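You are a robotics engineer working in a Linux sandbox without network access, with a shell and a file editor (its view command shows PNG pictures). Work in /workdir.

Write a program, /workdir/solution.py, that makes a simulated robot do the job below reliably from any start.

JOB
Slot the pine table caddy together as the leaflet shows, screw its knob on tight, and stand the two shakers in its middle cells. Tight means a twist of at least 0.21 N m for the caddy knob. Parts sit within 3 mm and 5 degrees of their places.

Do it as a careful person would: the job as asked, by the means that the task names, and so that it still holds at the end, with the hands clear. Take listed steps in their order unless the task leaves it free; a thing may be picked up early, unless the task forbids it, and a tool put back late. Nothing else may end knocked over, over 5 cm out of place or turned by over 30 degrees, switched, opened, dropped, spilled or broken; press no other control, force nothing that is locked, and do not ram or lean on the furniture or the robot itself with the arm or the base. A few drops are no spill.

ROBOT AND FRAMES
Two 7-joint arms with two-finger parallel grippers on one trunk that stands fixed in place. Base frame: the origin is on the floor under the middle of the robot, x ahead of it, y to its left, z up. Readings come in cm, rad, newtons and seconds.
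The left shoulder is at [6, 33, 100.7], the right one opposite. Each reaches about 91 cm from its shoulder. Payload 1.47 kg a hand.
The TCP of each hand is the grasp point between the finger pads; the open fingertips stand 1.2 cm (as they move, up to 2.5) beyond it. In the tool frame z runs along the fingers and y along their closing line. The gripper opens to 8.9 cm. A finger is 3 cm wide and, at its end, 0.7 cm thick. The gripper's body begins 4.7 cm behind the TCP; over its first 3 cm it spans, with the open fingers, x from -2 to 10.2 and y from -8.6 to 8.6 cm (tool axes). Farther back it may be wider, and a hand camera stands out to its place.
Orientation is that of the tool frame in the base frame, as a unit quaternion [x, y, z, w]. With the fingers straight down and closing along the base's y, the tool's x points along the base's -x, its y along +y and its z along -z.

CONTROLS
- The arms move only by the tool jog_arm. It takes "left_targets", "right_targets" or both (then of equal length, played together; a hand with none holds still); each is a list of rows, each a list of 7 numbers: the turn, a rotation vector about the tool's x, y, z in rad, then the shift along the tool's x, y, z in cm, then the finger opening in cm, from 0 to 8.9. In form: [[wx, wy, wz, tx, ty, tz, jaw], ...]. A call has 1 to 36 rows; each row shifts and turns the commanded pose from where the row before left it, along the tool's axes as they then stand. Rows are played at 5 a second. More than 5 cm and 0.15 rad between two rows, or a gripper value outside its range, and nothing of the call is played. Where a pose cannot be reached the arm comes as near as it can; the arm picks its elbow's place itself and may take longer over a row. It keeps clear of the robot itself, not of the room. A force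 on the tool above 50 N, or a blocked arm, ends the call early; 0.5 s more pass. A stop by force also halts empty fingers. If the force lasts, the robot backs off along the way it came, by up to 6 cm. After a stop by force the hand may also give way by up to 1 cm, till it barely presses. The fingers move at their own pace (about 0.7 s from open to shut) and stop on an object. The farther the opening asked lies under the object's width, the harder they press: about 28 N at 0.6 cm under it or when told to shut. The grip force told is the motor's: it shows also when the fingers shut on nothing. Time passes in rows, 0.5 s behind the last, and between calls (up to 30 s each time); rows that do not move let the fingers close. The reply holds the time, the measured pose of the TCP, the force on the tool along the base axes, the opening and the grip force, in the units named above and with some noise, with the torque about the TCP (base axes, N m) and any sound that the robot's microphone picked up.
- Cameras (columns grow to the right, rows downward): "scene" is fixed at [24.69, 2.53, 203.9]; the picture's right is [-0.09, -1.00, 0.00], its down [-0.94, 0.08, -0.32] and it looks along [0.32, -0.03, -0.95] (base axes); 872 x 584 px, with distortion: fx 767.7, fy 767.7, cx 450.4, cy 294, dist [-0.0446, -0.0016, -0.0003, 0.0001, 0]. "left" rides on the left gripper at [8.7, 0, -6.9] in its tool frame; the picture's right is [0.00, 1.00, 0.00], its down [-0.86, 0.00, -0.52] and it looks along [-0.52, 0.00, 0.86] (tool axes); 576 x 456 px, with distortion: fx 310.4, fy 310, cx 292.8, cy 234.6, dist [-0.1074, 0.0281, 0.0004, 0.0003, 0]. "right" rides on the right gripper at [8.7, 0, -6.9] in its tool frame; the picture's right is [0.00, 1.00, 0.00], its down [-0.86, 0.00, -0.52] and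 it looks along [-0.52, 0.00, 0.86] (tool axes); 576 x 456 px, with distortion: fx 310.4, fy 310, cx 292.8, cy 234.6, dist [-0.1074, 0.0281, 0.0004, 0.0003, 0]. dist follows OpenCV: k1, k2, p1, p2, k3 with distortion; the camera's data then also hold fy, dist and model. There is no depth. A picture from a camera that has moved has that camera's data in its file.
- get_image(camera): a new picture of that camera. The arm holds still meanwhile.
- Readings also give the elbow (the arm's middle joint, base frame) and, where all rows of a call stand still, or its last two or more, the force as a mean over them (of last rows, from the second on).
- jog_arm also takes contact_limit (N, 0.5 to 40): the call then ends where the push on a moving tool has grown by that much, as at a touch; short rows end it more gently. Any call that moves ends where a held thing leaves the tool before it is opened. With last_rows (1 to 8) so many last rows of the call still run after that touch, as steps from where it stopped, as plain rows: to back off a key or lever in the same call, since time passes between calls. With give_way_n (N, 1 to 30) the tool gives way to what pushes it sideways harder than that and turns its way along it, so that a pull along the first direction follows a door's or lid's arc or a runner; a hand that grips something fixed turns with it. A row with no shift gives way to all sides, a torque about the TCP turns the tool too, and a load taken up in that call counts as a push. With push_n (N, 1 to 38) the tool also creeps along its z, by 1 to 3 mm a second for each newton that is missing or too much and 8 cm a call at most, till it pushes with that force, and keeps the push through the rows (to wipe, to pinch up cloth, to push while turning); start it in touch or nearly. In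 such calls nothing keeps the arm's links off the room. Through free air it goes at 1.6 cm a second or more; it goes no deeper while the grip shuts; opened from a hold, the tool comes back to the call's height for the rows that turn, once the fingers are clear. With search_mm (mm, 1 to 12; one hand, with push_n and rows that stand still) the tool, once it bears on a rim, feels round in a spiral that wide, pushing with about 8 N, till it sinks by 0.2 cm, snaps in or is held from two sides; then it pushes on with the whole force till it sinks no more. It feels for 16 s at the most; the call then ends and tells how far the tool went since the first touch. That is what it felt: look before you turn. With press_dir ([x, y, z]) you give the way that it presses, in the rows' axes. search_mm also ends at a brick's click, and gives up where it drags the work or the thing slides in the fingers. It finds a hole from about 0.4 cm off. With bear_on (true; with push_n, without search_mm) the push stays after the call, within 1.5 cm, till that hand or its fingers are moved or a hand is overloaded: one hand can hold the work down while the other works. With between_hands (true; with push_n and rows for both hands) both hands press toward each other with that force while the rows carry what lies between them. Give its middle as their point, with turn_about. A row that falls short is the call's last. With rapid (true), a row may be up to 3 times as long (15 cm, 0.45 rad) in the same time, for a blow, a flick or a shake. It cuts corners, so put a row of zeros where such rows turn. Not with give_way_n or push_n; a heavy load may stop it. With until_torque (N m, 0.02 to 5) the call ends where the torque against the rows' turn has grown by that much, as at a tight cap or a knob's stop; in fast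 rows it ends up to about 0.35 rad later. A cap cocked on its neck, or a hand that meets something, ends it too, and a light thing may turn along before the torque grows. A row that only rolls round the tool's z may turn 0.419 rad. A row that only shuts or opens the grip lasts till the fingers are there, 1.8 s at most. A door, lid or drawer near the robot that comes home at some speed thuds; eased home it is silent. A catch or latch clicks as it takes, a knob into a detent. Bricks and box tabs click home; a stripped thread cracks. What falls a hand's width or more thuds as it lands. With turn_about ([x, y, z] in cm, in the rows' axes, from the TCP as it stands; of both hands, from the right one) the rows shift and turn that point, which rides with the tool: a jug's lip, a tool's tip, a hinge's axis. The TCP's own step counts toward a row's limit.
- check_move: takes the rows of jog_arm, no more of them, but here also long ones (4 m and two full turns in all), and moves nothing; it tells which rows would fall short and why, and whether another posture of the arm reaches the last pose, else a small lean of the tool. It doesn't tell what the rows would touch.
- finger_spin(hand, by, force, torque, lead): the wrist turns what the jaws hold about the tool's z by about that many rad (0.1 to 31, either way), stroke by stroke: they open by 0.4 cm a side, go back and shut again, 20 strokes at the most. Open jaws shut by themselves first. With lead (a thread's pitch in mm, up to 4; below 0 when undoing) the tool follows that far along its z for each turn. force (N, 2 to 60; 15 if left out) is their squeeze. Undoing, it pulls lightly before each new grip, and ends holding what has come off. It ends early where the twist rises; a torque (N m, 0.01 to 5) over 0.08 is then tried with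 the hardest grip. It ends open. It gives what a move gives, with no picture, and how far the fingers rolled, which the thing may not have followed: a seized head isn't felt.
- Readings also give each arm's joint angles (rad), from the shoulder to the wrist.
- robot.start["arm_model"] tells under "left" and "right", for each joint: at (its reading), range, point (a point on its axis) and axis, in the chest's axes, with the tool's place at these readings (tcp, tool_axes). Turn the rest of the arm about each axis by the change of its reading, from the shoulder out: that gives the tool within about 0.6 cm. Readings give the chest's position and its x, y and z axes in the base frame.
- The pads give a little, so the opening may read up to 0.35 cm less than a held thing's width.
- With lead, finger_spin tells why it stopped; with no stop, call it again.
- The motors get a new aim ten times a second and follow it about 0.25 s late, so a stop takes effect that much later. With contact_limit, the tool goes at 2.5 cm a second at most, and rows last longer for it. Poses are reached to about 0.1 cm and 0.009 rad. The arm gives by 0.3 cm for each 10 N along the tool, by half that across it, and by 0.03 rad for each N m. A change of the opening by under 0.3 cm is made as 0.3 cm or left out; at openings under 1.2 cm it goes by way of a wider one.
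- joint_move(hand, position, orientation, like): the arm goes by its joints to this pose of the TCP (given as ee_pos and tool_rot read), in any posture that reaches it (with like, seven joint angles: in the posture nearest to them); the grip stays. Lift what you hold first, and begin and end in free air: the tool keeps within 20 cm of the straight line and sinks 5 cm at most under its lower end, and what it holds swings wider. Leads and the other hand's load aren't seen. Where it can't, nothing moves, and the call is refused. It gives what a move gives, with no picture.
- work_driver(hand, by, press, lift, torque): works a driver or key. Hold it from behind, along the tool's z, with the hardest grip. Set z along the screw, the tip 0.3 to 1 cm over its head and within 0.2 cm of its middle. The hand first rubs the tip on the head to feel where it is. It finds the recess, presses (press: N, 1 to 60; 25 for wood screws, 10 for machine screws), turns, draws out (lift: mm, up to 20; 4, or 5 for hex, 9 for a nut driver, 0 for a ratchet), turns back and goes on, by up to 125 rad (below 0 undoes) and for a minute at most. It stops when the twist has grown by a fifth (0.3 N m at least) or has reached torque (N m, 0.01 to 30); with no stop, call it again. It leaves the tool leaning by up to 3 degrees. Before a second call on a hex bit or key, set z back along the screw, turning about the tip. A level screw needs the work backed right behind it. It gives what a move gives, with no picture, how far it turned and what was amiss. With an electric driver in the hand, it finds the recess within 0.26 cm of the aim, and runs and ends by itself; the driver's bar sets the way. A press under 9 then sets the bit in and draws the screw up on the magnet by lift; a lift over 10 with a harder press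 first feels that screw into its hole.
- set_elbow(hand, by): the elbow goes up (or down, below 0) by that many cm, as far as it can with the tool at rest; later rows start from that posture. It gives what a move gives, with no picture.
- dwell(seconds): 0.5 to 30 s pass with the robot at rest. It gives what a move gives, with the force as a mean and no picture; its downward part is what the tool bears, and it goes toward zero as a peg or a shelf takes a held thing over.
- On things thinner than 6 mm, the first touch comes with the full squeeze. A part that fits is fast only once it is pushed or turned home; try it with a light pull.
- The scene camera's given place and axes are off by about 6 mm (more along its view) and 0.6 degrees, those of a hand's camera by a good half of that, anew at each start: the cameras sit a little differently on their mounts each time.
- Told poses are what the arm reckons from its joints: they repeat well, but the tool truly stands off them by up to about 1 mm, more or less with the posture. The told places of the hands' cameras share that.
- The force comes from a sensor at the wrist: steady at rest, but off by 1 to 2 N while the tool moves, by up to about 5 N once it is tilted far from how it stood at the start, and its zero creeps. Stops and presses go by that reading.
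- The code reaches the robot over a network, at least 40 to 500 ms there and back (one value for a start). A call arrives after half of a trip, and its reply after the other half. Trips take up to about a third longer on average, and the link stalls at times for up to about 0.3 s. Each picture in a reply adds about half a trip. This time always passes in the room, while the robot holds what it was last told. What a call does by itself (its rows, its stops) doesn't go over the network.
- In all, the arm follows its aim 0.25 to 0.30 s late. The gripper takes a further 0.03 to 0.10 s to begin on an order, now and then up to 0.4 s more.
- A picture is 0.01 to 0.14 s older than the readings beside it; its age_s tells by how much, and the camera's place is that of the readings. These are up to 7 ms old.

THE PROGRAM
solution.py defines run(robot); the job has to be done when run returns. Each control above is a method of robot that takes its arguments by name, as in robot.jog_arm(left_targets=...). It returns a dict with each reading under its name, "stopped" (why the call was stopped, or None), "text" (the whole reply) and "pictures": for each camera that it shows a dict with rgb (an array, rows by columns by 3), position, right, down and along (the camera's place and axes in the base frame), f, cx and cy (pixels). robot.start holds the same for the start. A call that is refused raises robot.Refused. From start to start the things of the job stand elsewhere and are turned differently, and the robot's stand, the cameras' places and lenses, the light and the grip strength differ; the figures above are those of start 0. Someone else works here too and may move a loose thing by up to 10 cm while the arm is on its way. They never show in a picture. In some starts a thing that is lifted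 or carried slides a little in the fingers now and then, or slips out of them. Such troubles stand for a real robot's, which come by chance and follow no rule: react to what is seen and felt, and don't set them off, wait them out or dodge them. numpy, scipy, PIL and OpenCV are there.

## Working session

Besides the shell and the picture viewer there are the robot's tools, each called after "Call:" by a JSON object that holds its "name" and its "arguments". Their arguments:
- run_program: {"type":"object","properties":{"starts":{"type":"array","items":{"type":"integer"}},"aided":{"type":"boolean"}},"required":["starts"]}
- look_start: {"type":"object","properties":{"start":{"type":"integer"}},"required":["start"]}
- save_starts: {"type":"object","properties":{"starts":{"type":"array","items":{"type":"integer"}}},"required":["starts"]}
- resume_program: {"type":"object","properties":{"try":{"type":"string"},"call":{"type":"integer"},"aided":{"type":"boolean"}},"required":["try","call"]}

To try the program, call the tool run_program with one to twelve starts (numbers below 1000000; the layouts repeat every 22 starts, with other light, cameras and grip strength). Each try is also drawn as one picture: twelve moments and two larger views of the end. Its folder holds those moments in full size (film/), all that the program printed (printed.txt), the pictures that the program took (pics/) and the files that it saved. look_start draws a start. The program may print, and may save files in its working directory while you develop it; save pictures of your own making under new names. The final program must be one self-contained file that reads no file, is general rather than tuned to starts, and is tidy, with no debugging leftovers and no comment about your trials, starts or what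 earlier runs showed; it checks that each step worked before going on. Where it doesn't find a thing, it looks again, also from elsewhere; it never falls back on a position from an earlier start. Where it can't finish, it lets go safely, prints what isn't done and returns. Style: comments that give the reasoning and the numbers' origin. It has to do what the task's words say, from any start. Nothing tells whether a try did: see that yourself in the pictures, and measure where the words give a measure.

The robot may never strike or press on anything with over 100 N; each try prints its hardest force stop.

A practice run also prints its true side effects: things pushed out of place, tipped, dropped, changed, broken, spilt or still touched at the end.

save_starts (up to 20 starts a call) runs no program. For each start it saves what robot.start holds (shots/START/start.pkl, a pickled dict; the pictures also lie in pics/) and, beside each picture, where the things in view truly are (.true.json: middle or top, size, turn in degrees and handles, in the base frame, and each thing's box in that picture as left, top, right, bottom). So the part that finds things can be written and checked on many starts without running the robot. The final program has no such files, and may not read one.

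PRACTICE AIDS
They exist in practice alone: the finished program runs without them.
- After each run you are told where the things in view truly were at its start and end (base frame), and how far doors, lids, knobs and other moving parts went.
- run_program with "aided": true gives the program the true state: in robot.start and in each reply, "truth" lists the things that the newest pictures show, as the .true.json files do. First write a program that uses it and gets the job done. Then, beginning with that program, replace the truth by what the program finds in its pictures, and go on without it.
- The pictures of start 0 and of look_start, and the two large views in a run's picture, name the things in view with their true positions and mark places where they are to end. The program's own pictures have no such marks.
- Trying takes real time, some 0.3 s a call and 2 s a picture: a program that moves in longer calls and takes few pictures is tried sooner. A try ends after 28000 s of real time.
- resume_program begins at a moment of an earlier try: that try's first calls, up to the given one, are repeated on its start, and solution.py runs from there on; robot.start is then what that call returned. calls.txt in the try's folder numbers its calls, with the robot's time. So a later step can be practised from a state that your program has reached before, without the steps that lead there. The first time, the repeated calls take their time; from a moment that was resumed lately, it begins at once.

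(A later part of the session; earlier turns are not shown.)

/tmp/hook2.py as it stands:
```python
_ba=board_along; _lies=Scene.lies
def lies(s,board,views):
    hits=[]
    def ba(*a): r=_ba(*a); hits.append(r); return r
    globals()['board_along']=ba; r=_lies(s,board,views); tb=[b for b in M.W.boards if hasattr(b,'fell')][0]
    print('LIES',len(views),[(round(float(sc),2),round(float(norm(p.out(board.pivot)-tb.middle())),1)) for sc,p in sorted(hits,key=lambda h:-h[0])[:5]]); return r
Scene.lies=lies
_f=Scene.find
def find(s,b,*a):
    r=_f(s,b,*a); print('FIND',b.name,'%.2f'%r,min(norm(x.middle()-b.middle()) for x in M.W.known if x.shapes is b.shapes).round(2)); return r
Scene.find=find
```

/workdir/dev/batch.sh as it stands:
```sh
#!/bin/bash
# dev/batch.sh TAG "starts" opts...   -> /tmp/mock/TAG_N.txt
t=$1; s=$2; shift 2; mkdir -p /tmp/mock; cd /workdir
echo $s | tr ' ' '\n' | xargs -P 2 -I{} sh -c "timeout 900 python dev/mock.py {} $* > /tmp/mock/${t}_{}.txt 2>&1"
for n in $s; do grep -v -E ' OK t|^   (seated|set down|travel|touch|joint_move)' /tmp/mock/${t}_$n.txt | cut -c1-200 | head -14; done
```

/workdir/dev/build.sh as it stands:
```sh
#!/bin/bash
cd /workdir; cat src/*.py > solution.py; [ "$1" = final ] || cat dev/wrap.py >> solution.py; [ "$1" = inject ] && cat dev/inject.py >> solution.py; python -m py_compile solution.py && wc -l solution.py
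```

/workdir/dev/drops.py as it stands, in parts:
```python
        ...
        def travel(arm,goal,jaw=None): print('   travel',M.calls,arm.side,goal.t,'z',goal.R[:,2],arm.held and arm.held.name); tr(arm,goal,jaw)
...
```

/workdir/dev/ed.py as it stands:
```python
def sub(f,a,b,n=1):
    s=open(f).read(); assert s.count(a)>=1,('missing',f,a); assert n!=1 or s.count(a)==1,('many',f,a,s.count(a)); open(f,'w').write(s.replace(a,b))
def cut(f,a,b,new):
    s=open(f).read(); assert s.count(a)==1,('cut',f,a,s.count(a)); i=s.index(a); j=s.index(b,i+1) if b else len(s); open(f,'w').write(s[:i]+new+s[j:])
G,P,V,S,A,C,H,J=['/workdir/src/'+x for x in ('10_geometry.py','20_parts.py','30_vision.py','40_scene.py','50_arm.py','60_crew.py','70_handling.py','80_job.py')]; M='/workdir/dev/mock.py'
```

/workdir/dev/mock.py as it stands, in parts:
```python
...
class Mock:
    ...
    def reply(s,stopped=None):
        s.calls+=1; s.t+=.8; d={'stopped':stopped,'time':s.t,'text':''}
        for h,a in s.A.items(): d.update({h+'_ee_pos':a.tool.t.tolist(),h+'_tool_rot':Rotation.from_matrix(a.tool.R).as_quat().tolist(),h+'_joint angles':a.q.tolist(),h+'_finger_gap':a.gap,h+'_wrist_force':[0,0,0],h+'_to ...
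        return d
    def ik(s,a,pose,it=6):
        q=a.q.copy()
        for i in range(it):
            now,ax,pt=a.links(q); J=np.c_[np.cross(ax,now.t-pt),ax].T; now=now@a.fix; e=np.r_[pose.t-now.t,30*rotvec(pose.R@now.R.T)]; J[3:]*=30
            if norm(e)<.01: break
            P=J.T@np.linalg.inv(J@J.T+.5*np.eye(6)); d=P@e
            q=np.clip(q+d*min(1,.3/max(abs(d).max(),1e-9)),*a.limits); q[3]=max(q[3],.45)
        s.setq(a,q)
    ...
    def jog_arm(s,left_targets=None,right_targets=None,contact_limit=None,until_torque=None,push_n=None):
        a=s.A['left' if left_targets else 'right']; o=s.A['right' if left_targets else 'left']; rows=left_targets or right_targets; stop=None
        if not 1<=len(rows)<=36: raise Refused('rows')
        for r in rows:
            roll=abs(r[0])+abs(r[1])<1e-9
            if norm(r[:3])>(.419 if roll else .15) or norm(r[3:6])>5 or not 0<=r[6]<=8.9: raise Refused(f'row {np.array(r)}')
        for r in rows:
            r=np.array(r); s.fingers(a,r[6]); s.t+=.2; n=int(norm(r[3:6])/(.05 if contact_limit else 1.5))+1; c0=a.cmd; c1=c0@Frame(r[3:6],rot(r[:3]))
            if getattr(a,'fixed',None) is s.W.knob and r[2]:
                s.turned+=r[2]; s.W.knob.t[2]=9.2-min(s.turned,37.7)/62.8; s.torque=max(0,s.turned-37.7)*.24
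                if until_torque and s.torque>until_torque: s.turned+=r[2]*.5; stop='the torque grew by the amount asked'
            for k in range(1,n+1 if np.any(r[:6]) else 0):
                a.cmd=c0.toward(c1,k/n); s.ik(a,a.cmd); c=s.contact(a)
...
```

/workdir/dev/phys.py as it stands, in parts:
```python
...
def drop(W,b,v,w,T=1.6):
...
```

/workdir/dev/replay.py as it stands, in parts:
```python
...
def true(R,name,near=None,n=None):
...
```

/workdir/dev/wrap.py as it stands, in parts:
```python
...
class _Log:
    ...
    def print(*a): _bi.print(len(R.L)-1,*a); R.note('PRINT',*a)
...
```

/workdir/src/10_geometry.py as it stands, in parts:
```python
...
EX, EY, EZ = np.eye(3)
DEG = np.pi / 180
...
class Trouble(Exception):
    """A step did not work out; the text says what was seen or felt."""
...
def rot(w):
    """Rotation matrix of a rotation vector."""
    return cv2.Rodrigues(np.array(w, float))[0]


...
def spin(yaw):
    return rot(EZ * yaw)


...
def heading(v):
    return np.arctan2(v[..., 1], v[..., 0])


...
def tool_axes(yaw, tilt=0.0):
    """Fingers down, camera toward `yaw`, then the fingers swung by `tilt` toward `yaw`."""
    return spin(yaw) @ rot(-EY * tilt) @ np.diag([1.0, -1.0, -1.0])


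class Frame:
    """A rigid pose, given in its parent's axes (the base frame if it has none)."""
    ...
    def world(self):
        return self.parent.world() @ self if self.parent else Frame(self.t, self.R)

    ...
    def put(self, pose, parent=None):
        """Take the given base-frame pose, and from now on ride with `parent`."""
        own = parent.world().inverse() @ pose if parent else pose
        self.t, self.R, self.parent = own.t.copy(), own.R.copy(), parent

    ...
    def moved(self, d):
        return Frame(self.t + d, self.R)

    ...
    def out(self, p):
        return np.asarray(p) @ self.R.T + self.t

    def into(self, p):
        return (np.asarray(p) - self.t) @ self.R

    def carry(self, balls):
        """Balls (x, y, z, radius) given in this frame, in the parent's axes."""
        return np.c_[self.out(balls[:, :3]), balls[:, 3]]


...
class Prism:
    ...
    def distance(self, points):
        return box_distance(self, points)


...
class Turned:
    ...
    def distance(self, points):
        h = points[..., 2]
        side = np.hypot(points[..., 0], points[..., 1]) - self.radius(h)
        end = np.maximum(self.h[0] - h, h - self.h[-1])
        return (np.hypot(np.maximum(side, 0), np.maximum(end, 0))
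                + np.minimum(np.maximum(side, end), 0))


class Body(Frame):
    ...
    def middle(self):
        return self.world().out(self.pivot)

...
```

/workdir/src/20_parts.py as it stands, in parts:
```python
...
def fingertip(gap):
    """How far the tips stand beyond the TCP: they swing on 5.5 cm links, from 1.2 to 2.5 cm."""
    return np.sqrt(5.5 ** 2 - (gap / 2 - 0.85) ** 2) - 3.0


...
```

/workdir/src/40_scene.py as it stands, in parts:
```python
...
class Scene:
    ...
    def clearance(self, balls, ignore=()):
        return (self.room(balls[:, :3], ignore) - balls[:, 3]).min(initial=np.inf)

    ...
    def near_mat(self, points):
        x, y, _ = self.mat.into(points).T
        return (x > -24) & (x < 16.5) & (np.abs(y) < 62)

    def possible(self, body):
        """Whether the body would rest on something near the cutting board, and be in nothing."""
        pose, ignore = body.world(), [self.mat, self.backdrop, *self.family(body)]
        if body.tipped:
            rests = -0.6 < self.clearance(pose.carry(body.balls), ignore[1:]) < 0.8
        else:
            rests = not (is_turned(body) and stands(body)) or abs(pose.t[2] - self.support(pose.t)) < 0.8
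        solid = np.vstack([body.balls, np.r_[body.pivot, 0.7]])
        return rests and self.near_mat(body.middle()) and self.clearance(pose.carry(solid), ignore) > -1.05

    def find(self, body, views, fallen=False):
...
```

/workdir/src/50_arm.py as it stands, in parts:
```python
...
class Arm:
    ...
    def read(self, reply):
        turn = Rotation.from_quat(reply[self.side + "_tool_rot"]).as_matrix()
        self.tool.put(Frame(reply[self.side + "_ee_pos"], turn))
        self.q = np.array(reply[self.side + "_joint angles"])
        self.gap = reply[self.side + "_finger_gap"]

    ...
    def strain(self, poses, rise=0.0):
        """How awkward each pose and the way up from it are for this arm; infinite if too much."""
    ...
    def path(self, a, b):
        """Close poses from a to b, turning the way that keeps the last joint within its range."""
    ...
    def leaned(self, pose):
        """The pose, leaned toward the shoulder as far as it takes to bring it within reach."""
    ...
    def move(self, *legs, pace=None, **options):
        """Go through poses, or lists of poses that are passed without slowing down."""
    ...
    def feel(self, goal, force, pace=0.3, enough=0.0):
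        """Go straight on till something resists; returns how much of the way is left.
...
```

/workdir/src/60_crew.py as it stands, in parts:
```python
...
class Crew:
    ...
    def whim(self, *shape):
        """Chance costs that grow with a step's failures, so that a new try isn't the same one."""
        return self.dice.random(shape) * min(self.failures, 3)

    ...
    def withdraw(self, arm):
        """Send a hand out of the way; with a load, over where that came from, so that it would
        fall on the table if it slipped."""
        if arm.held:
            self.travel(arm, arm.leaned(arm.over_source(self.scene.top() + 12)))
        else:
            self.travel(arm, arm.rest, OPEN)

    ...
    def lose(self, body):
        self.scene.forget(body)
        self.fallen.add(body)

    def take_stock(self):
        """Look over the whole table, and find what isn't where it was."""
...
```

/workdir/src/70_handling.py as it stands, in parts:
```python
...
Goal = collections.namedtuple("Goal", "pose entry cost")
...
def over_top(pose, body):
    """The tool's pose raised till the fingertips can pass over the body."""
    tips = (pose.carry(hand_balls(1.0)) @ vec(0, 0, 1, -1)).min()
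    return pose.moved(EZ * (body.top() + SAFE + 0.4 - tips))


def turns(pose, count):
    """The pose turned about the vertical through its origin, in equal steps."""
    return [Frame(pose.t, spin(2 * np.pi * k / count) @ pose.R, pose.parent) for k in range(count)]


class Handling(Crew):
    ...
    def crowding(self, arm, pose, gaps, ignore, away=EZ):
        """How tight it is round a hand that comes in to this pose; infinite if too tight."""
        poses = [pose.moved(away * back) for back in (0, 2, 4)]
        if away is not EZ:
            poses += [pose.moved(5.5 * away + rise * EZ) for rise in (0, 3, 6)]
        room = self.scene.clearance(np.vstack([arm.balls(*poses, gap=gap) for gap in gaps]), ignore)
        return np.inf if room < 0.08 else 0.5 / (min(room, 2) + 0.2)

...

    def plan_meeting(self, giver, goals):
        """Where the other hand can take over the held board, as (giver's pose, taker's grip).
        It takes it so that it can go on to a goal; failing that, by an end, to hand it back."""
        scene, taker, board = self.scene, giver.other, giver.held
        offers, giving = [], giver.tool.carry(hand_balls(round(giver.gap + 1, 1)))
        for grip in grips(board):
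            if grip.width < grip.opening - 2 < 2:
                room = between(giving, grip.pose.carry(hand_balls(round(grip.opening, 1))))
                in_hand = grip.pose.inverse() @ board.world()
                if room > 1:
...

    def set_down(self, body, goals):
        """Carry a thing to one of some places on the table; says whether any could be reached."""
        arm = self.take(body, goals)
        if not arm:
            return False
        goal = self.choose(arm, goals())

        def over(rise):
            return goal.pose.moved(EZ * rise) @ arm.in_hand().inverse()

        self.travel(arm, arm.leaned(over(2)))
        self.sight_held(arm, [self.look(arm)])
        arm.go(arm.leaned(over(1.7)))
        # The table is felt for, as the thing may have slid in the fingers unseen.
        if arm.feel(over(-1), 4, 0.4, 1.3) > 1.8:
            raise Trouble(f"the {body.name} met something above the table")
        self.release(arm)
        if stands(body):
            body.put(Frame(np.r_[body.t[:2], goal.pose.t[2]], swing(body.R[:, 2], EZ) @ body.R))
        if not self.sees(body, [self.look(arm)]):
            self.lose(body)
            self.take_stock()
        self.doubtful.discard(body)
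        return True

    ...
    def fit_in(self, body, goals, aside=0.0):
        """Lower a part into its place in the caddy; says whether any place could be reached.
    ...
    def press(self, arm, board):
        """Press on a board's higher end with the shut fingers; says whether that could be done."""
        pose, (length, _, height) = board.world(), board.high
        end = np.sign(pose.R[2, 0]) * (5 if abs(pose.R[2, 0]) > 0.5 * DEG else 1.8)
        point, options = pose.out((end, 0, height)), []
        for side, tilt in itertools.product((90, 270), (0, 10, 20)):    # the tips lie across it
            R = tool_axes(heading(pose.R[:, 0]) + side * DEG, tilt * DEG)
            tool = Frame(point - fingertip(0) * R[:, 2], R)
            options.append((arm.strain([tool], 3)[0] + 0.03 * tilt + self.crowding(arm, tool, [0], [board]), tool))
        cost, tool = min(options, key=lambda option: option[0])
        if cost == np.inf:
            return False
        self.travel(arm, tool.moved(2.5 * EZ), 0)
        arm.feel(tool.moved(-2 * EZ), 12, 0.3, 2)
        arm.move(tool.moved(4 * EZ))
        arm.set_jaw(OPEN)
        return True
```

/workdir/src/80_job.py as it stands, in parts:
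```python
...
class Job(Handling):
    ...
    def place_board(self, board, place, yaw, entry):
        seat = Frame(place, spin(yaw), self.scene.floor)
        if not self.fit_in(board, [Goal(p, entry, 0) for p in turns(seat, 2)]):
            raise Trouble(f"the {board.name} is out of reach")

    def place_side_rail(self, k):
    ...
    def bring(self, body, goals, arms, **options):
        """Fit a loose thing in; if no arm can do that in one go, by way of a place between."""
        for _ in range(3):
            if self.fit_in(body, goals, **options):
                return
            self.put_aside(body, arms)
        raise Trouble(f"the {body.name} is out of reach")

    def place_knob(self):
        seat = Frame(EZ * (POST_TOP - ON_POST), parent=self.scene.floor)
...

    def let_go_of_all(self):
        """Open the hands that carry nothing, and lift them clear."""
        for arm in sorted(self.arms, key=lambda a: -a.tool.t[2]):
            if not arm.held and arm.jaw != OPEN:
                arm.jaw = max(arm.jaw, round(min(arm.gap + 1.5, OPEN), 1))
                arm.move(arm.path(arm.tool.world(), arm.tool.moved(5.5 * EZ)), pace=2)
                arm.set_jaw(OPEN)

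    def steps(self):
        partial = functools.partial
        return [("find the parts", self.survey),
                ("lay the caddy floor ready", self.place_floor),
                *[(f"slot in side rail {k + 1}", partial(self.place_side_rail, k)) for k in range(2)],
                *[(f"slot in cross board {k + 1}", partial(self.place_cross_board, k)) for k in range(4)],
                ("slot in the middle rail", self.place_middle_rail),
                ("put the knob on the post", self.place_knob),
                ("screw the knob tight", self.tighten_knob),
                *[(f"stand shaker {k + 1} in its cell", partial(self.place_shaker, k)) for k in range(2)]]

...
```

```bash
cd /workdir; python - <<'E'
exec(open('dev/ed.py').read())
sub(H,'''    def plan_meeting(self, giver, goals):
''','''    def plan_drag(self, board):
        """How to draw a board 5 cm into the open and nearer, as (arm, tool pose, shift)."""
        scene, options = self.scene, []
        balls = board.world().carry(board.balls) + (0, 0, 0.4, 0)    # raised off what it rests on
        least = min(scene.clearance(balls, [board]), 0) - 0.1
        tools = [fingertips_on(board.world().out(board.pivot + x * EX) + board.high[1] * EZ, yaw * DEG, tilt * DEG)
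                 for x in (0, -4, 4) for yaw in range(0, 360, 45) for tilt in (0, 15, 30, 45)]
        for shift in (5 * spin(turn * DEG) @ EX for turn in range(0, 360, 30)):
            way = [balls + np.r_[share * shift, 0] for share in (0.15, 0.3, 0.6, 1)]
            inside = scene.mat.into(board.middle() + shift)[0] > -13 or shift[0] > -1
            if inside and scene.clearance(np.vstack(way), [board]) > least:
                gain = 2 * min(scene.clearance(way[-1], [board, scene.mat]), 3) - 0.4 * shift[0]
                for arm in self.arms:
                    costs = arm.strain(tools, 4) + arm.strain([tool.moved(shift) for tool in tools], 4)
                    costs += self.whim(1) - gain
                    options += [(cost, arm, tool, shift) for cost, tool in zip(costs, tools) if cost < np.inf]
        for _, arm, tool, shift in sorted(options, key=lambda option: option[0]):
            if all(self.crowding(arm, tool.moved(share * shift), [0], [board]) < 1.5 for share in (0, 0.5, 1)):
                return arm, tool, shift
        raise Trouble(f"the {board.name} is out of reach")

    def drag(self, board):
        """Move a board that can't be taken as it lies: the pads hold on it better than the table does."""
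        arm, tool, shift = self.plan_drag(board)
        self.withdraw(arm.other)
        self.travel(arm, arm.leaned(over_top(tool, board)), 0)
        arm.feel(tool.moved(-1.5 * EZ), 5, 0.3, 2)
        start = arm.tool.world()
        arm.move(arm.path(start, start.moved(shift)), pace=0.6, push_n=7)
        board.put(board.world().moved(shift))
        self.let_go_of_all()
        self.lose(board)
        self.take_stock()

    def plan_meeting(self, giver, goals):
''')
sub(H,'''def turns(pose, count):
''','''def fingertips_on(point, yaw, tilt):
    """The tool pose at which the shut fingertips touch a level face at this point."""
    R = tool_axes(yaw, tilt)
    return Frame(point - fingertip(0) * R[:, 2] + 1.5 * np.sin(tilt) * EZ, R)


def turns(pose, count):
''')
sub(H,'''            R = tool_axes(heading(pose.R[:, 0]) + side * DEG, tilt * DEG)
            tool = Frame(point - fingertip(0) * R[:, 2], R)
''','''            tool = fingertips_on(point, heading(pose.R[:, 0]) + side * DEG, tilt * DEG)
''')
s=open(J).read(); i=s.index('    def let_go_of_all'); j=s.index('    def steps'); blk=s[i:j]; open(J,'w').write(s[:i]+s[j:])
sub(H,'    def set_down(self',blk+'    def set_down(self')
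sub(J,'''        if not self.fit_in(board, [Goal(p, entry, 0) for p in turns(seat, 2)]):
            raise Trouble(f"the {board.name} is out of reach")
''','''        for _ in range(3):
            if self.fit_in(board, [Goal(p, entry, 0) for p in turns(seat, 2)]):
                return
            if board.tipped:
                self.drag(board)
        raise Trouble(f"the {board.name} is out of reach")
''')
sub(M,'''        for r in rows:
            r=np.array(r); s.fingers''','''        if push_n and a.gap==0:
            t0=a.cmd.t.copy(); b=min(s.W.boards,key=lambda b:b.distance(a.true.out([2.4*EZ]))[0])
            for r in rows: a.cmd=a.cmd@Frame(r[3:6],rot(r[:3])); s.ik(a,a.cmd)
            b.put(b.world().moved((a.cmd.t-t0)*[1,1,0]+.05*EZ)); drop(s.W,b,np.zeros(3),np.zeros(3)); print('   DRAGGED',b.name,(a.cmd.t-t0)[:2].round(0),b.R[2]); return s.reply()
        for r in rows:
            r=np.array(r); s.fingers''')
E
(timeout 570 python dev/drops.py 0 cases=2:2,4:0,7:0 > /tmp/d0.txt 2>&1 &) ; timeout 570 python dev/drops.py 5 cases=2:2,3:2,5:3 > /tmp/d5.txt 2>&1; sleep 5; cat /tmp/d0.txt /tmp/d5.txt | cut -c1-400
```

```text
0 s2 r2 ok ho0 t125 cpu23 [-2.04 16.71  2.17] [-0.    0.99 -0.14] | the side rail is out of reach | [-0.51  3.96  4.22] [-0.  0.  1.]
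0 s4 r0 FAIL ho0 t39 cpu25 [  6.53 -13.03   0.68] [ 0.   -1.   -0.09] | the cross board is out of reach
0 s7 r0 FAIL ho0 t58 cpu51 [  2.52 -36.66   0.82] [-0.    0.83 -0.56] | the cross board is out of reach
5 s2 r2 ok ho1 t127 cpu30 [ 2.71 -2.12  1.35] [-0.02 -0.96 -0.28] | DRAGGED side rail [4. 3.] [-0. -1.  0.]
5 s3 r2 ok ho1 t137 cpu46 [-18.4   -2.59   0.5 ] [ 0.    0.88 -0.48] | DRAGGED side rail [0. 5.] [ 0.    0.88 -0.47]
5 s5 r3 ok ho1 t118 cpu30 [  5.97 -24.25   2.5 ] [-0.  1. -0.] | DRAGGED cross board [-4.  3.] [0.   1.   0.01]
```

```bash
cd /workdir; cat > /tmp/hook3.py <<'E'
exec(open('/tmp/hook2.py').read())
_pd=Job.plan_drag
def pd(s,board):
    scene=s.scene; balls = board.world().carry(board.balls) + (0, 0, 0.4, 0); least = min(scene.clearance(balls, [board]), 0) - 0.1
    print('DRAG? least %.2f'%least,'mid',board.middle(),[ (t,round(scene.clearance(np.vstack([balls+np.r_[k*5*spin(t*DEG)@EX,0] for k in (.15,.3,.6,1)]),[board]),2)) for t in range(0,360,30)])
    tools = [fingertips_on(board.world().out(board.pivot + x * EX) + board.high[1] * EZ, yaw * DEG, tilt * DEG) for x in (0, -4, 4) for yaw in range(0, 360, 45) for tilt in (0, 15, 30, 45)]
    for a in s.arms:
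        c=a.strain(tools,4); print(a.side,(c<99).sum(),sorted(round(s.crowding(a,t,[0],[board]),1) for t,k in zip(tools,c) if k<99)[:5])
    r=_pd(s,board); return r
Job.plan_drag=pd
E
(timeout 570 python dev/drops.py 0 cases=2:2 loud=1 hook=/tmp/hook3.py > /tmp/d0.txt 2>&1 &) ; timeout 570 python dev/drops.py 0 cases=4:0,7:0 loud=1 hook=/tmp/hook3.py > /tmp/d5.txt 2>&1; head -20 /tmp/d0.txt | cut -c1-330; awk '!s[$0]++' /tmp/d5.txt | cut -c1-330 | head -40
```

```text
   SLIP side rail
   fell to mat [-2.04 16.71  2.17] axes up [-0.    0.99 -0.14]
slot in side rail 1: the side rail slipped out of the fingers
LIES 4 []
FIND side rail 0.63 1.82
DRAG? least -0.37 mid [71.8  24.36 77.87] [(0, np.float64(-0.3)), (30, np.float64(-0.35)), (60, np.float64(-0.24)), (90, np.float64(-0.24)), (120, np.float64(-0.24)), (150, np.float64(-0.38)), (180, np.float64(-0.26)), (210, np.float64(-0.24)), (240, np.float64(-0.63)), (270, np.float64(-0.64)), (300, np.float64(-0.54)), (330, n
left 61 [inf, inf, inf, inf, inf]
right 1 [inf]
slot in side rail 1: the side rail is out of reach
DRAG? least -0.23 mid [71.1  24.28 79.03] [(0, np.float64(-0.22)), (30, np.float64(-0.4)), (60, np.float64(-0.15)), (90, np.float64(-0.12)), (120, np.float64(-0.16)), (150, np.float64(-0.4)), (180, np.float64(-0.11)), (210, np.float64(-0.05)), (240, np.float64(-0.11)), (270, np.float64(-0.02)), (300, np.float64(-0.12)), (330, np
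left 63 [inf, inf, inf, inf, inf]
right 1 [inf]
slot in side rail 1: the side rail is out of reach
   SLIP side rail
   fell to mat [-0.51  3.96  4.22] axes up [-0.  0.  1.]
slot in side rail 1: the side rail slipped out of the fingers
LIES 4 []
FIND side rail 0.64 0.08
0 s2 r2 ok ho0 t125 cpu24 
   SLIP cross board
   fell to mat [  6.53 -13.03   0.68] axes up [ 0.   -1.   -0.09]
slot in cross board 1: the cross board slipped out of the fingers
LIES 4 []
FIND cross board 0.77 0.1
DRAG? least -0.10 mid [75.93 -8.83 75.43] [(0, np.float64(-1.19)), (30, np.float64(-0.48)), (60, np.float64(-0.68)), (90, np.float64(-0.68)), (120, np.float64(-0.68)), (150, np.float64(-0.65)), (180, np.float64(-0.16)), (210, np.float64(-0.19)), (240, np.float64(-0.17)), (270, np.float64(-0.19)), (300, np.float64(-0.2)), (330, n
left 11 [np.float64(0.4), np.float64(0.4), np.float64(0.4), np.float64(0.4), np.float64(0.5)]
right 32 [np.float64(0.4), np.float64(0.4), np.float64(0.4), np.float64(0.4), np.float64(0.4)]
slot in cross board 1: the cross board is out of reach
DRAG? least -0.10 mid [75.91 -8.82 75.44] [(0, np.float64(-1.17)), (30, np.float64(-0.46)), (60, np.float64(-0.68)), (90, np.float64(-0.68)), (120, np.float64(-0.68)), (150, np.float64(-0.66)), (180, np.float64(-0.13)), (210, np.float64(-0.2)), (240, np.float64(-0.16)), (270, np.float64(-0.19)), (300, np.float64(-0.19)), (330, n
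left 11 [np.float64(0.3), np.float64(0.4), np.float64(0.4), np.float64(0.4), np.float64(0.5)]
right 33 [np.float64(0.3), np.float64(0.4), np.float64(0.4), np.float64(0.4), np.float64(0.4)]
DRAG? least -0.10 mid [75.91 -8.82 75.44] [(0, np.float64(-1.17)), (30, np.float64(-0.46)), (60, np.float64(-0.69)), (90, np.float64(-0.69)), (120, np.float64(-0.69)), (150, np.float64(-0.66)), (180, np.float64(-0.11)), (210, np.float64(-0.18)), (240, np.float64(-0.18)), (270, np.float64(-0.17)), (300, np.float64(-0.19)), (330, 
DRAG? least -0.10 mid [75.91 -8.82 75.44] [(0, np.float64(-1.17)), (30, np.float64(-0.46)), (60, np.float64(-0.68)), (90, np.float64(-0.68)), (120, np.float64(-0.68)), (150, np.float64(-0.65)), (180, np.float64(-0.11)), (210, np.float64(-0.19)), (240, np.float64(-0.19)), (270, np.float64(-0.17)), (300, np.float64(-0.19)), (330, 
DRAG? least -0.10 mid [75.91 -8.82 75.44] [(0, np.float64(-1.17)), (30, np.float64(-0.46)), (60, np.float64(-0.69)), (90, np.float64(-0.69)), (120, np.float64(-0.69)), (150, np.float64(-0.66)), (180, np.float64(-0.1)), (210, np.float64(-0.18)), (240, np.float64(-0.2)), (270, np.float64(-0.16)), (300, np.float64(-0.19)), (330, np
DRAG? least -0.10 mid [75.91 -8.82 75.44] [(0, np.float64(-1.17)), (30, np.float64(-0.46)), (60, np.float64(-0.69)), (90, np.float64(-0.69)), (120, np.float64(-0.69)), (150, np.float64(-0.65)), (180, np.float64(-0.11)), (210, np.float64(-0.18)), (240, np.float64(-0.18)), (270, np.float64(-0.17)), (300, np.float64(-0.2)), (330, n
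0 s4 r0 FAIL ho0 t39 cpu24 
   fell to mat [  2.52 -36.66   0.82] axes up [-0.    0.83 -0.56]
slot in cross board 4: the cross board slipped out of the fingers
FIND cross board 0.44 0.69
FIND cross board 0.51 1.37
FIND cross board 0.63 0.66
DRAG? least -0.45 mid [62.4  18.08 79.12] [(0, np.float64(-0.36)), (30, np.float64(-0.39)), (60, np.float64(-0.4)), (90, np.float64(-0.4)), (120, np.float64(-0.4)), (150, np.float64(-0.39)), (180, np.float64(-0.39)), (210, np.float64(-0.36)), (240, np.float64(-0.34)), (270, np.float64(-0.34)), (300, np.float64(-0.4)), (330, np.f
left 69 [inf, inf, inf, inf, inf]
right 20 [inf, inf, inf, inf, inf]
slot in cross board 4: the cross board is out of reach
DRAG? least -0.45 mid [62.42 18.17 79.  ] [(0, np.float64(-0.33)), (30, np.float64(-0.39)), (60, np.float64(-0.39)), (90, np.float64(-0.37)), (120, np.float64(-0.4)), (150, np.float64(-0.36)), (180, np.float64(-0.39)), (210, np.float64(-0.33)), (240, np.float64(-0.35)), (270, np.float64(-0.33)), (300, np.float64(-0.38)), (330, n
DRAG? least -0.43 mid [62.43 18.14 79.06] [(0, np.float64(-0.37)), (30, np.float64(-0.4)), (60, np.float64(-0.4)), (90, np.float64(-0.36)), (120, np.float64(-0.39)), (150, np.float64(-0.4)), (180, np.float64(-0.38)), (210, np.float64(-0.37)), (240, np.float64(-0.32)), (270, np.float64(-0.32)), (300, np.float64(-0.39)), (330, np.
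DRAG? least -0.44 mid [62.42 18.15 79.03] [(0, np.float64(-0.35)), (30, np.float64(-0.38)), (60, np.float64(-0.4)), (90, np.float64(-0.37)), (120, np.float64(-0.39)), (150, np.float64(-0.39)), (180, np.float64(-0.4)), (210, np.float64(-0.34)), (240, np.float64(-0.34)), (270, np.float64(-0.33)), (300, np.float64(-0.39)), (330, np
DRAG? least -0.36 mid [62.48 17.94 79.28] [(0, np.float64(-0.37)), (30, np.float64(-0.39)), (60, np.float64(-0.39)), (90, np.float64(-0.39)), (120, np.float64(-0.39)), (150, np.float64(-0.39)), (180, np.float64(-0.36)), (210, np.float64(-0.34)), (240, np.float64(-0.39)), (270, np.float64(-0.4)), (300, np.float64(-0.39)), (330, n
left 68 [inf, inf, inf, inf, inf]
DRAG? least -0.41 mid [62.46 18.64 79.15] [(0, np.float64(-0.39)), (30, np.float64(-0.4)), (60, np.float64(-0.3)), (90, np.float64(-0.33)), (120, np.float64(-0.31)), (150, np.float64(-0.38)), (180, np.float64(-0.34)), (210, np.float64(-0.39)), (240, np.float64(-0.29)), (270, np.float64(-0.29)), (300, np.float64(-0.36)), (330, np
0 s7 r0 FAIL ho0 t58 cpu60 
```

```bash
cd /workdir; python - <<'E'
exec(open('dev/ed.py').read())
cut(H,'    def plan_drag(self','        for _, arm, tool, shift in sorted','''    def plan_drag(self, board):
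        """How to draw a board into the open and nearer, as (arm, tool pose, shift)."""
        scene, pose, options = self.scene, board.world(), []
        rim = pose.out(board.balls[:, :3]) + 0.4 * EZ       # raised off what it rests on
        rim = rim[scene.room(rim, [board]) > 0]
        tools = [fingertips_on(board.middle() + x * pose.R[:, 0] + board.high[1] * EZ, yaw * DEG, tilt * DEG)
                 for x in (0, -4, 4) for yaw in range(0, 360, 45) for tilt in (0, 15, 30, 45)]
        for length, turn in itertools.product((5, 2.5), range(0, 360, 15)):
            shift = length * spin(turn * DEG) @ EX
            way = rim + np.linspace(0, 1, 16)[:, None, None] * shift
            grazes = (scene.room(way.reshape(-1, 3), [board]) < -0.05).reshape(16, -1).any(0).sum()
            if grazes < 6 and (scene.mat.into(board.middle() + shift)[0] > -13 or shift[0] > -1):
                room = np.minimum(scene.room(way[-1], [board, scene.mat]), 3)
                gain = room.min() + 5 * room.mean() - 0.4 * shift[0] - 0.5 * grazes - self.whim()
                for arm in self.arms:
                    costs = arm.strain(tools, 4) + arm.strain([tool.moved(shift) for tool in tools], 4)
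                    options += [(cost - gain, arm, tool, shift) for cost, tool in zip(costs, tools) if cost < np.inf]
''')
sub(S,'''        solid = np.vstack([body.balls, np.r_[body.pivot, 0.7]])
        return rests and self.near_mat(body.middle()) and self.clearance(pose.carry(solid), ignore) > -1.05
''','''        # Boards are thinner than the overlap that is let pass, so their middle line is tested too.
        core = pose.out(body.pivot + np.linspace(-0.7, 0.7, 9)[:, None] * EX * body.high)
        return (rests and self.near_mat(body.middle()) and (self.room(core, ignore) < 0.15).mean() < 0.4
                and self.clearance(pose.carry(body.balls), ignore) > -1.05)
''')
E
(timeout 570 python dev/drops.py 0 cases=2:2,4:0,7:0 > /tmp/d0.txt 2>&1 &) ; timeout 570 python dev/drops.py 5 cases=2:2,3:2,5:3,8:3 > /tmp/d5.txt 2>&1; sleep 5; cat /tmp/d0.txt /tmp/d5.txt | cut -c1-400
```

```text
0 s2 r2 ok ho1 t112 cpu47 [-2.04 16.71  2.17] [-0.    0.99 -0.14] | DRAGGED side rail [-5. -1.] [-0.  1.  0.]
5 s2 r2 ok ho1 t125 cpu43 [ 2.71 -2.12  1.35] [-0.02 -0.96 -0.28] | DRAGGED side rail [5. 1.] [-0. -1.  0.]
5 s3 r2 ok ho1 t138 cpu53 [-18.4   -2.59   0.5 ] [ 0.    0.88 -0.48] | DRAGGED side rail [-1.  2.] [ 0.    0.97 -0.23]
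5 s5 r3 ok ho1 t120 cpu36 [  5.97 -24.25   2.5 ] [-0.  1. -0.] | DRAGGED cross board [-2.  2.] [0. 1. 0.]
5 s8 r3 ok ho0 t78 cpu11 [ 0.53 32.04  5.7 ] [-0.  0.  1.]
```

```bash
cd /workdir; sleep 45; cat /tmp/d0.txt | cut -c1-400; ps aux | grep drops | head -3
```

```text
0 s2 r2 ok ho1 t112 cpu47 [-2.04 16.71  2.17] [-0.    0.99 -0.14] | DRAGGED side rail [-5. -1.] [-0.  1.  0.]
0 s4 r0 ok ho1 t322 cpu134 [  6.53 -13.03   0.68] [ 0.   -1.   -0.09] | DRAGGED cross board [-5.  1.] [-0. -1. -0.] | DRAGGED cross board [-5. -0.] [-0. -1. -0.] | DRAGGED cross board [3. 0.] [-0. -1. -0.] | the cross board is out of reach | DRAGGED cross board [-3. -0.] [ 0. -1. -0.] | DRAGGED cross board [-3. -0.] [ 0. -1.  0.]
agent     7080  0.0  0.0   7696  3304 ?        S    14:00   0:00 timeout 570 python dev/drops.py 0 cases=2:2,4:0,7:0
```

```bash
cd /workdir; cat /tmp/d0.txt | tail -1 | cut -c1-300; dev/build.sh inject; sed -i 's/^PB,PK,PS=.*/PB,PK,PS=1,1,1/' solution.py; (timeout 570 python dev/mock.py 4 sol=1 > /tmp/m4.txt 2>&1 &); timeout 300 python dev/mock.py 20 upto=2 v=1 2>&1 | cut -c1-200 | awk '!s[$0]++' | tail -20
```

```text
0 s4 r0 ok ho1 t322 cpu134 [  6.53 -13.03   0.68] [ 0.   -1.   -0.09] | DRAGGED cross board [-5.  1.] [-0. -1. -0.] | DRAGGED cross board [-5. -0.] [-0. -1. -0.] | DRAGGED cross board [3. 0.] [-0. -1. -0.] | the cross board is out of reach | DRAGGED cross board [-3. -0.] [ 0. -1. -0.] | DRAGGED cros
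2714 solution.py
   travel 4 right [ 49.99 -49.   100.7 ] twist 0 tilt 15 None
   travel 5 left [52.83 14.18 99.46] twist -79 tilt 22 None
   travel 7 left [52.83 14.18 96.46] twist 0 tilt 12 None
   travel 9 left [52.83 14.18 99.46] twist 79 tilt 22 None
   travel 11 left [59.82 23.02 91.36] twist -56 tilt 38 None
   travel 13 left [ 49.99  49.   100.7 ] twist 0 tilt 15 None
   travel 14 right [54.35  0.92 99.46] twist -79 tilt 22 None
   travel 16 right [54.35  0.92 96.46] twist 0 tilt 12 None
   travel 18 right [54.35  0.92 99.46] twist 79 tilt 22 None
   travel 20 right [63.17 -6.1  91.36] twist 55 tilt 38 None
20 find the parts OK t 47 calls 22 pics 10 cpu 27 
   travel 22 right [ 49.99 -49.   100.7 ] twist 0 tilt 15 None
   travel 23 left [65.38  9.02 89.52] twist 22 tilt 10 None
   travel 29 left [61.8   8.48 84.1 ] twist -54 tilt 10 caddy floor
   touch caddy floor in cutting board -0.05
   set down caddy floor [61.77  8.32 74.66] drop -0.04 lean 0.0
20 lay the caddy floor ready OK t 77 calls 37 pics 13 cpu 31 [61.84  8.33 74.69]
   travel 37 left [ 49.99  49.   100.7 ] twist 0 tilt 15 None
   travel 38 right [ 49.99 -49.   100.7 ] twist 0 tilt 15 None
20 END torque 0.00 t 81 jm 2 in caddy 0 [array([19.62, -0.38,  0.  ]), array([34.02, -8.48,  0.  ])]
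```

```bash
cd /workdir; timeout 500 python dev/mock.py 20 2>&1 | cut -c1-200 | awk '!s[$0]++' | tail -8; cat /tmp/m4.txt | cut -c1-200 | grep -v seated | head -30; cat /tmp/d0.txt | tail -1 | cut -c1-300
```

```text
   seated knob lateral 0.05 high -0.02 lean 0.1
20 put the knob on the post OK t 554 calls 315 pics 91 cpu 144 
20 screw the knob tight OK t 674 calls 379 pics 95 cpu 150 
   seated pepper shaker lateral 0.02 high -0.02 lean 0.2
20 stand shaker 1 in its cell OK t 716 calls 403 pics 102 cpu 169 
   seated salt shaker lateral 0.02 high -0.03 lean 0.0
20 stand shaker 2 in its cell OK t 755 calls 425 pics 109 cpu 181 
20 END torque 0.31 t 762 jm 8 in caddy 10 [array([ 0.01, -3.57,  1.4 ]), array([0.02, 3.56, 1.4 ])]
0 s4 r0 ok ho1 t322 cpu134 [  6.53 -13.03   0.68] [ 0.   -1.   -0.09] | DRAGGED cross board [-5.  1.] [-0. -1. -0.] | DRAGGED cross board [-5. -0.] [-0. -1. -0.] | DRAGGED cross board [3. 0.] [-0. -1. -0.] | the cross board is out of reach | DRAGGED cross board [-3. -0.] [ 0. -1. -0.] | DRAGGED cros
```

```bash
cd /workdir; for i in $(seq 50); do pgrep -f "mock.py 4" >/dev/null || break; sleep 5; done; cat /tmp/m4.txt | cut -c1-200 | grep -v seated | head -30; cat /tmp/d0.txt | tail -1 | cut -c1-300;  ps aux | grep -E "drops|mock" | head -3
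```

```text
0 INJECT [3, 9, 11]
   set down salt shaker [ 55.68 -12.29  74.66] drop -0.04 lean 0.2
   set down caddy floor [60.34  8.25 74.67] drop -0.03 lean 0.0
   let fall side rail
94 slot in side rail 2: the side rail slipped out of the fingers
253 put the knob on the post: the knob slipped out of the fingers
   set down pepper shaker [ 59.77 -22.48  85.46] drop 10.76 lean 0.4
359 stand shaker 1 in its cell: the shaker slipped out of the fingers
429 The caddy is done.
time 773.7000000000178 calls 430
0 s4 r0 ok ho1 t322 cpu134 [  6.53 -13.03   0.68] [ 0.   -1.   -0.09] | DRAGGED cross board [-5.  1.] [-0. -1. -0.] | DRAGGED cross board [-5. -0.] [-0. -1. -0.] | DRAGGED cross board [3. 0.] [-0. -1. -0.] | the cross board is out of reach | DRAGGED cross board [-3. -0.] [ 0. -1. -0.] | DRAGGED cros
agent     7080  0.0  0.0   7696  3304 ?        S    14:00   0:00 timeout 570 python dev/drops.py 0 cases=2:2,4:0,7:0
```

```bash
cd /workdir; pkill -f drops.py; dev/build.sh inject; rm -rf /tmp/src_018; cp -r src /tmp/src_018; cat > /tmp/bg1.sh <<'E'
cd /workdir
timeout 400 python dev/drops.py 0 cases=7:0 loud=1 hook=/tmp/hook2.py > /tmp/d07.txt 2>&1 &
timeout 400 python dev/drops.py 7 steps=9,11,12 seeds=0,1 > /tmp/d7.txt 2>&1; wait
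dev/batch.sh r1 "1 2 3 6 8 9 11 12 13 14 15 16 17 18 19 21" > /tmp/r1.txt 2>&1
(timeout 1500 python dev/drops.py 12 steps=2,3,4,7,8,9 seeds=0,1,2 > /tmp/d12.txt 2>&1 &); timeout 1500 python dev/drops.py 18 steps=2,3,5,6,8,9 seeds=0,1,2 > /tmp/d18.txt 2>&1
E
nohup bash /tmp/bg1.sh > /dev/null 2>&1 &
```

```text
2714 solution.py
```

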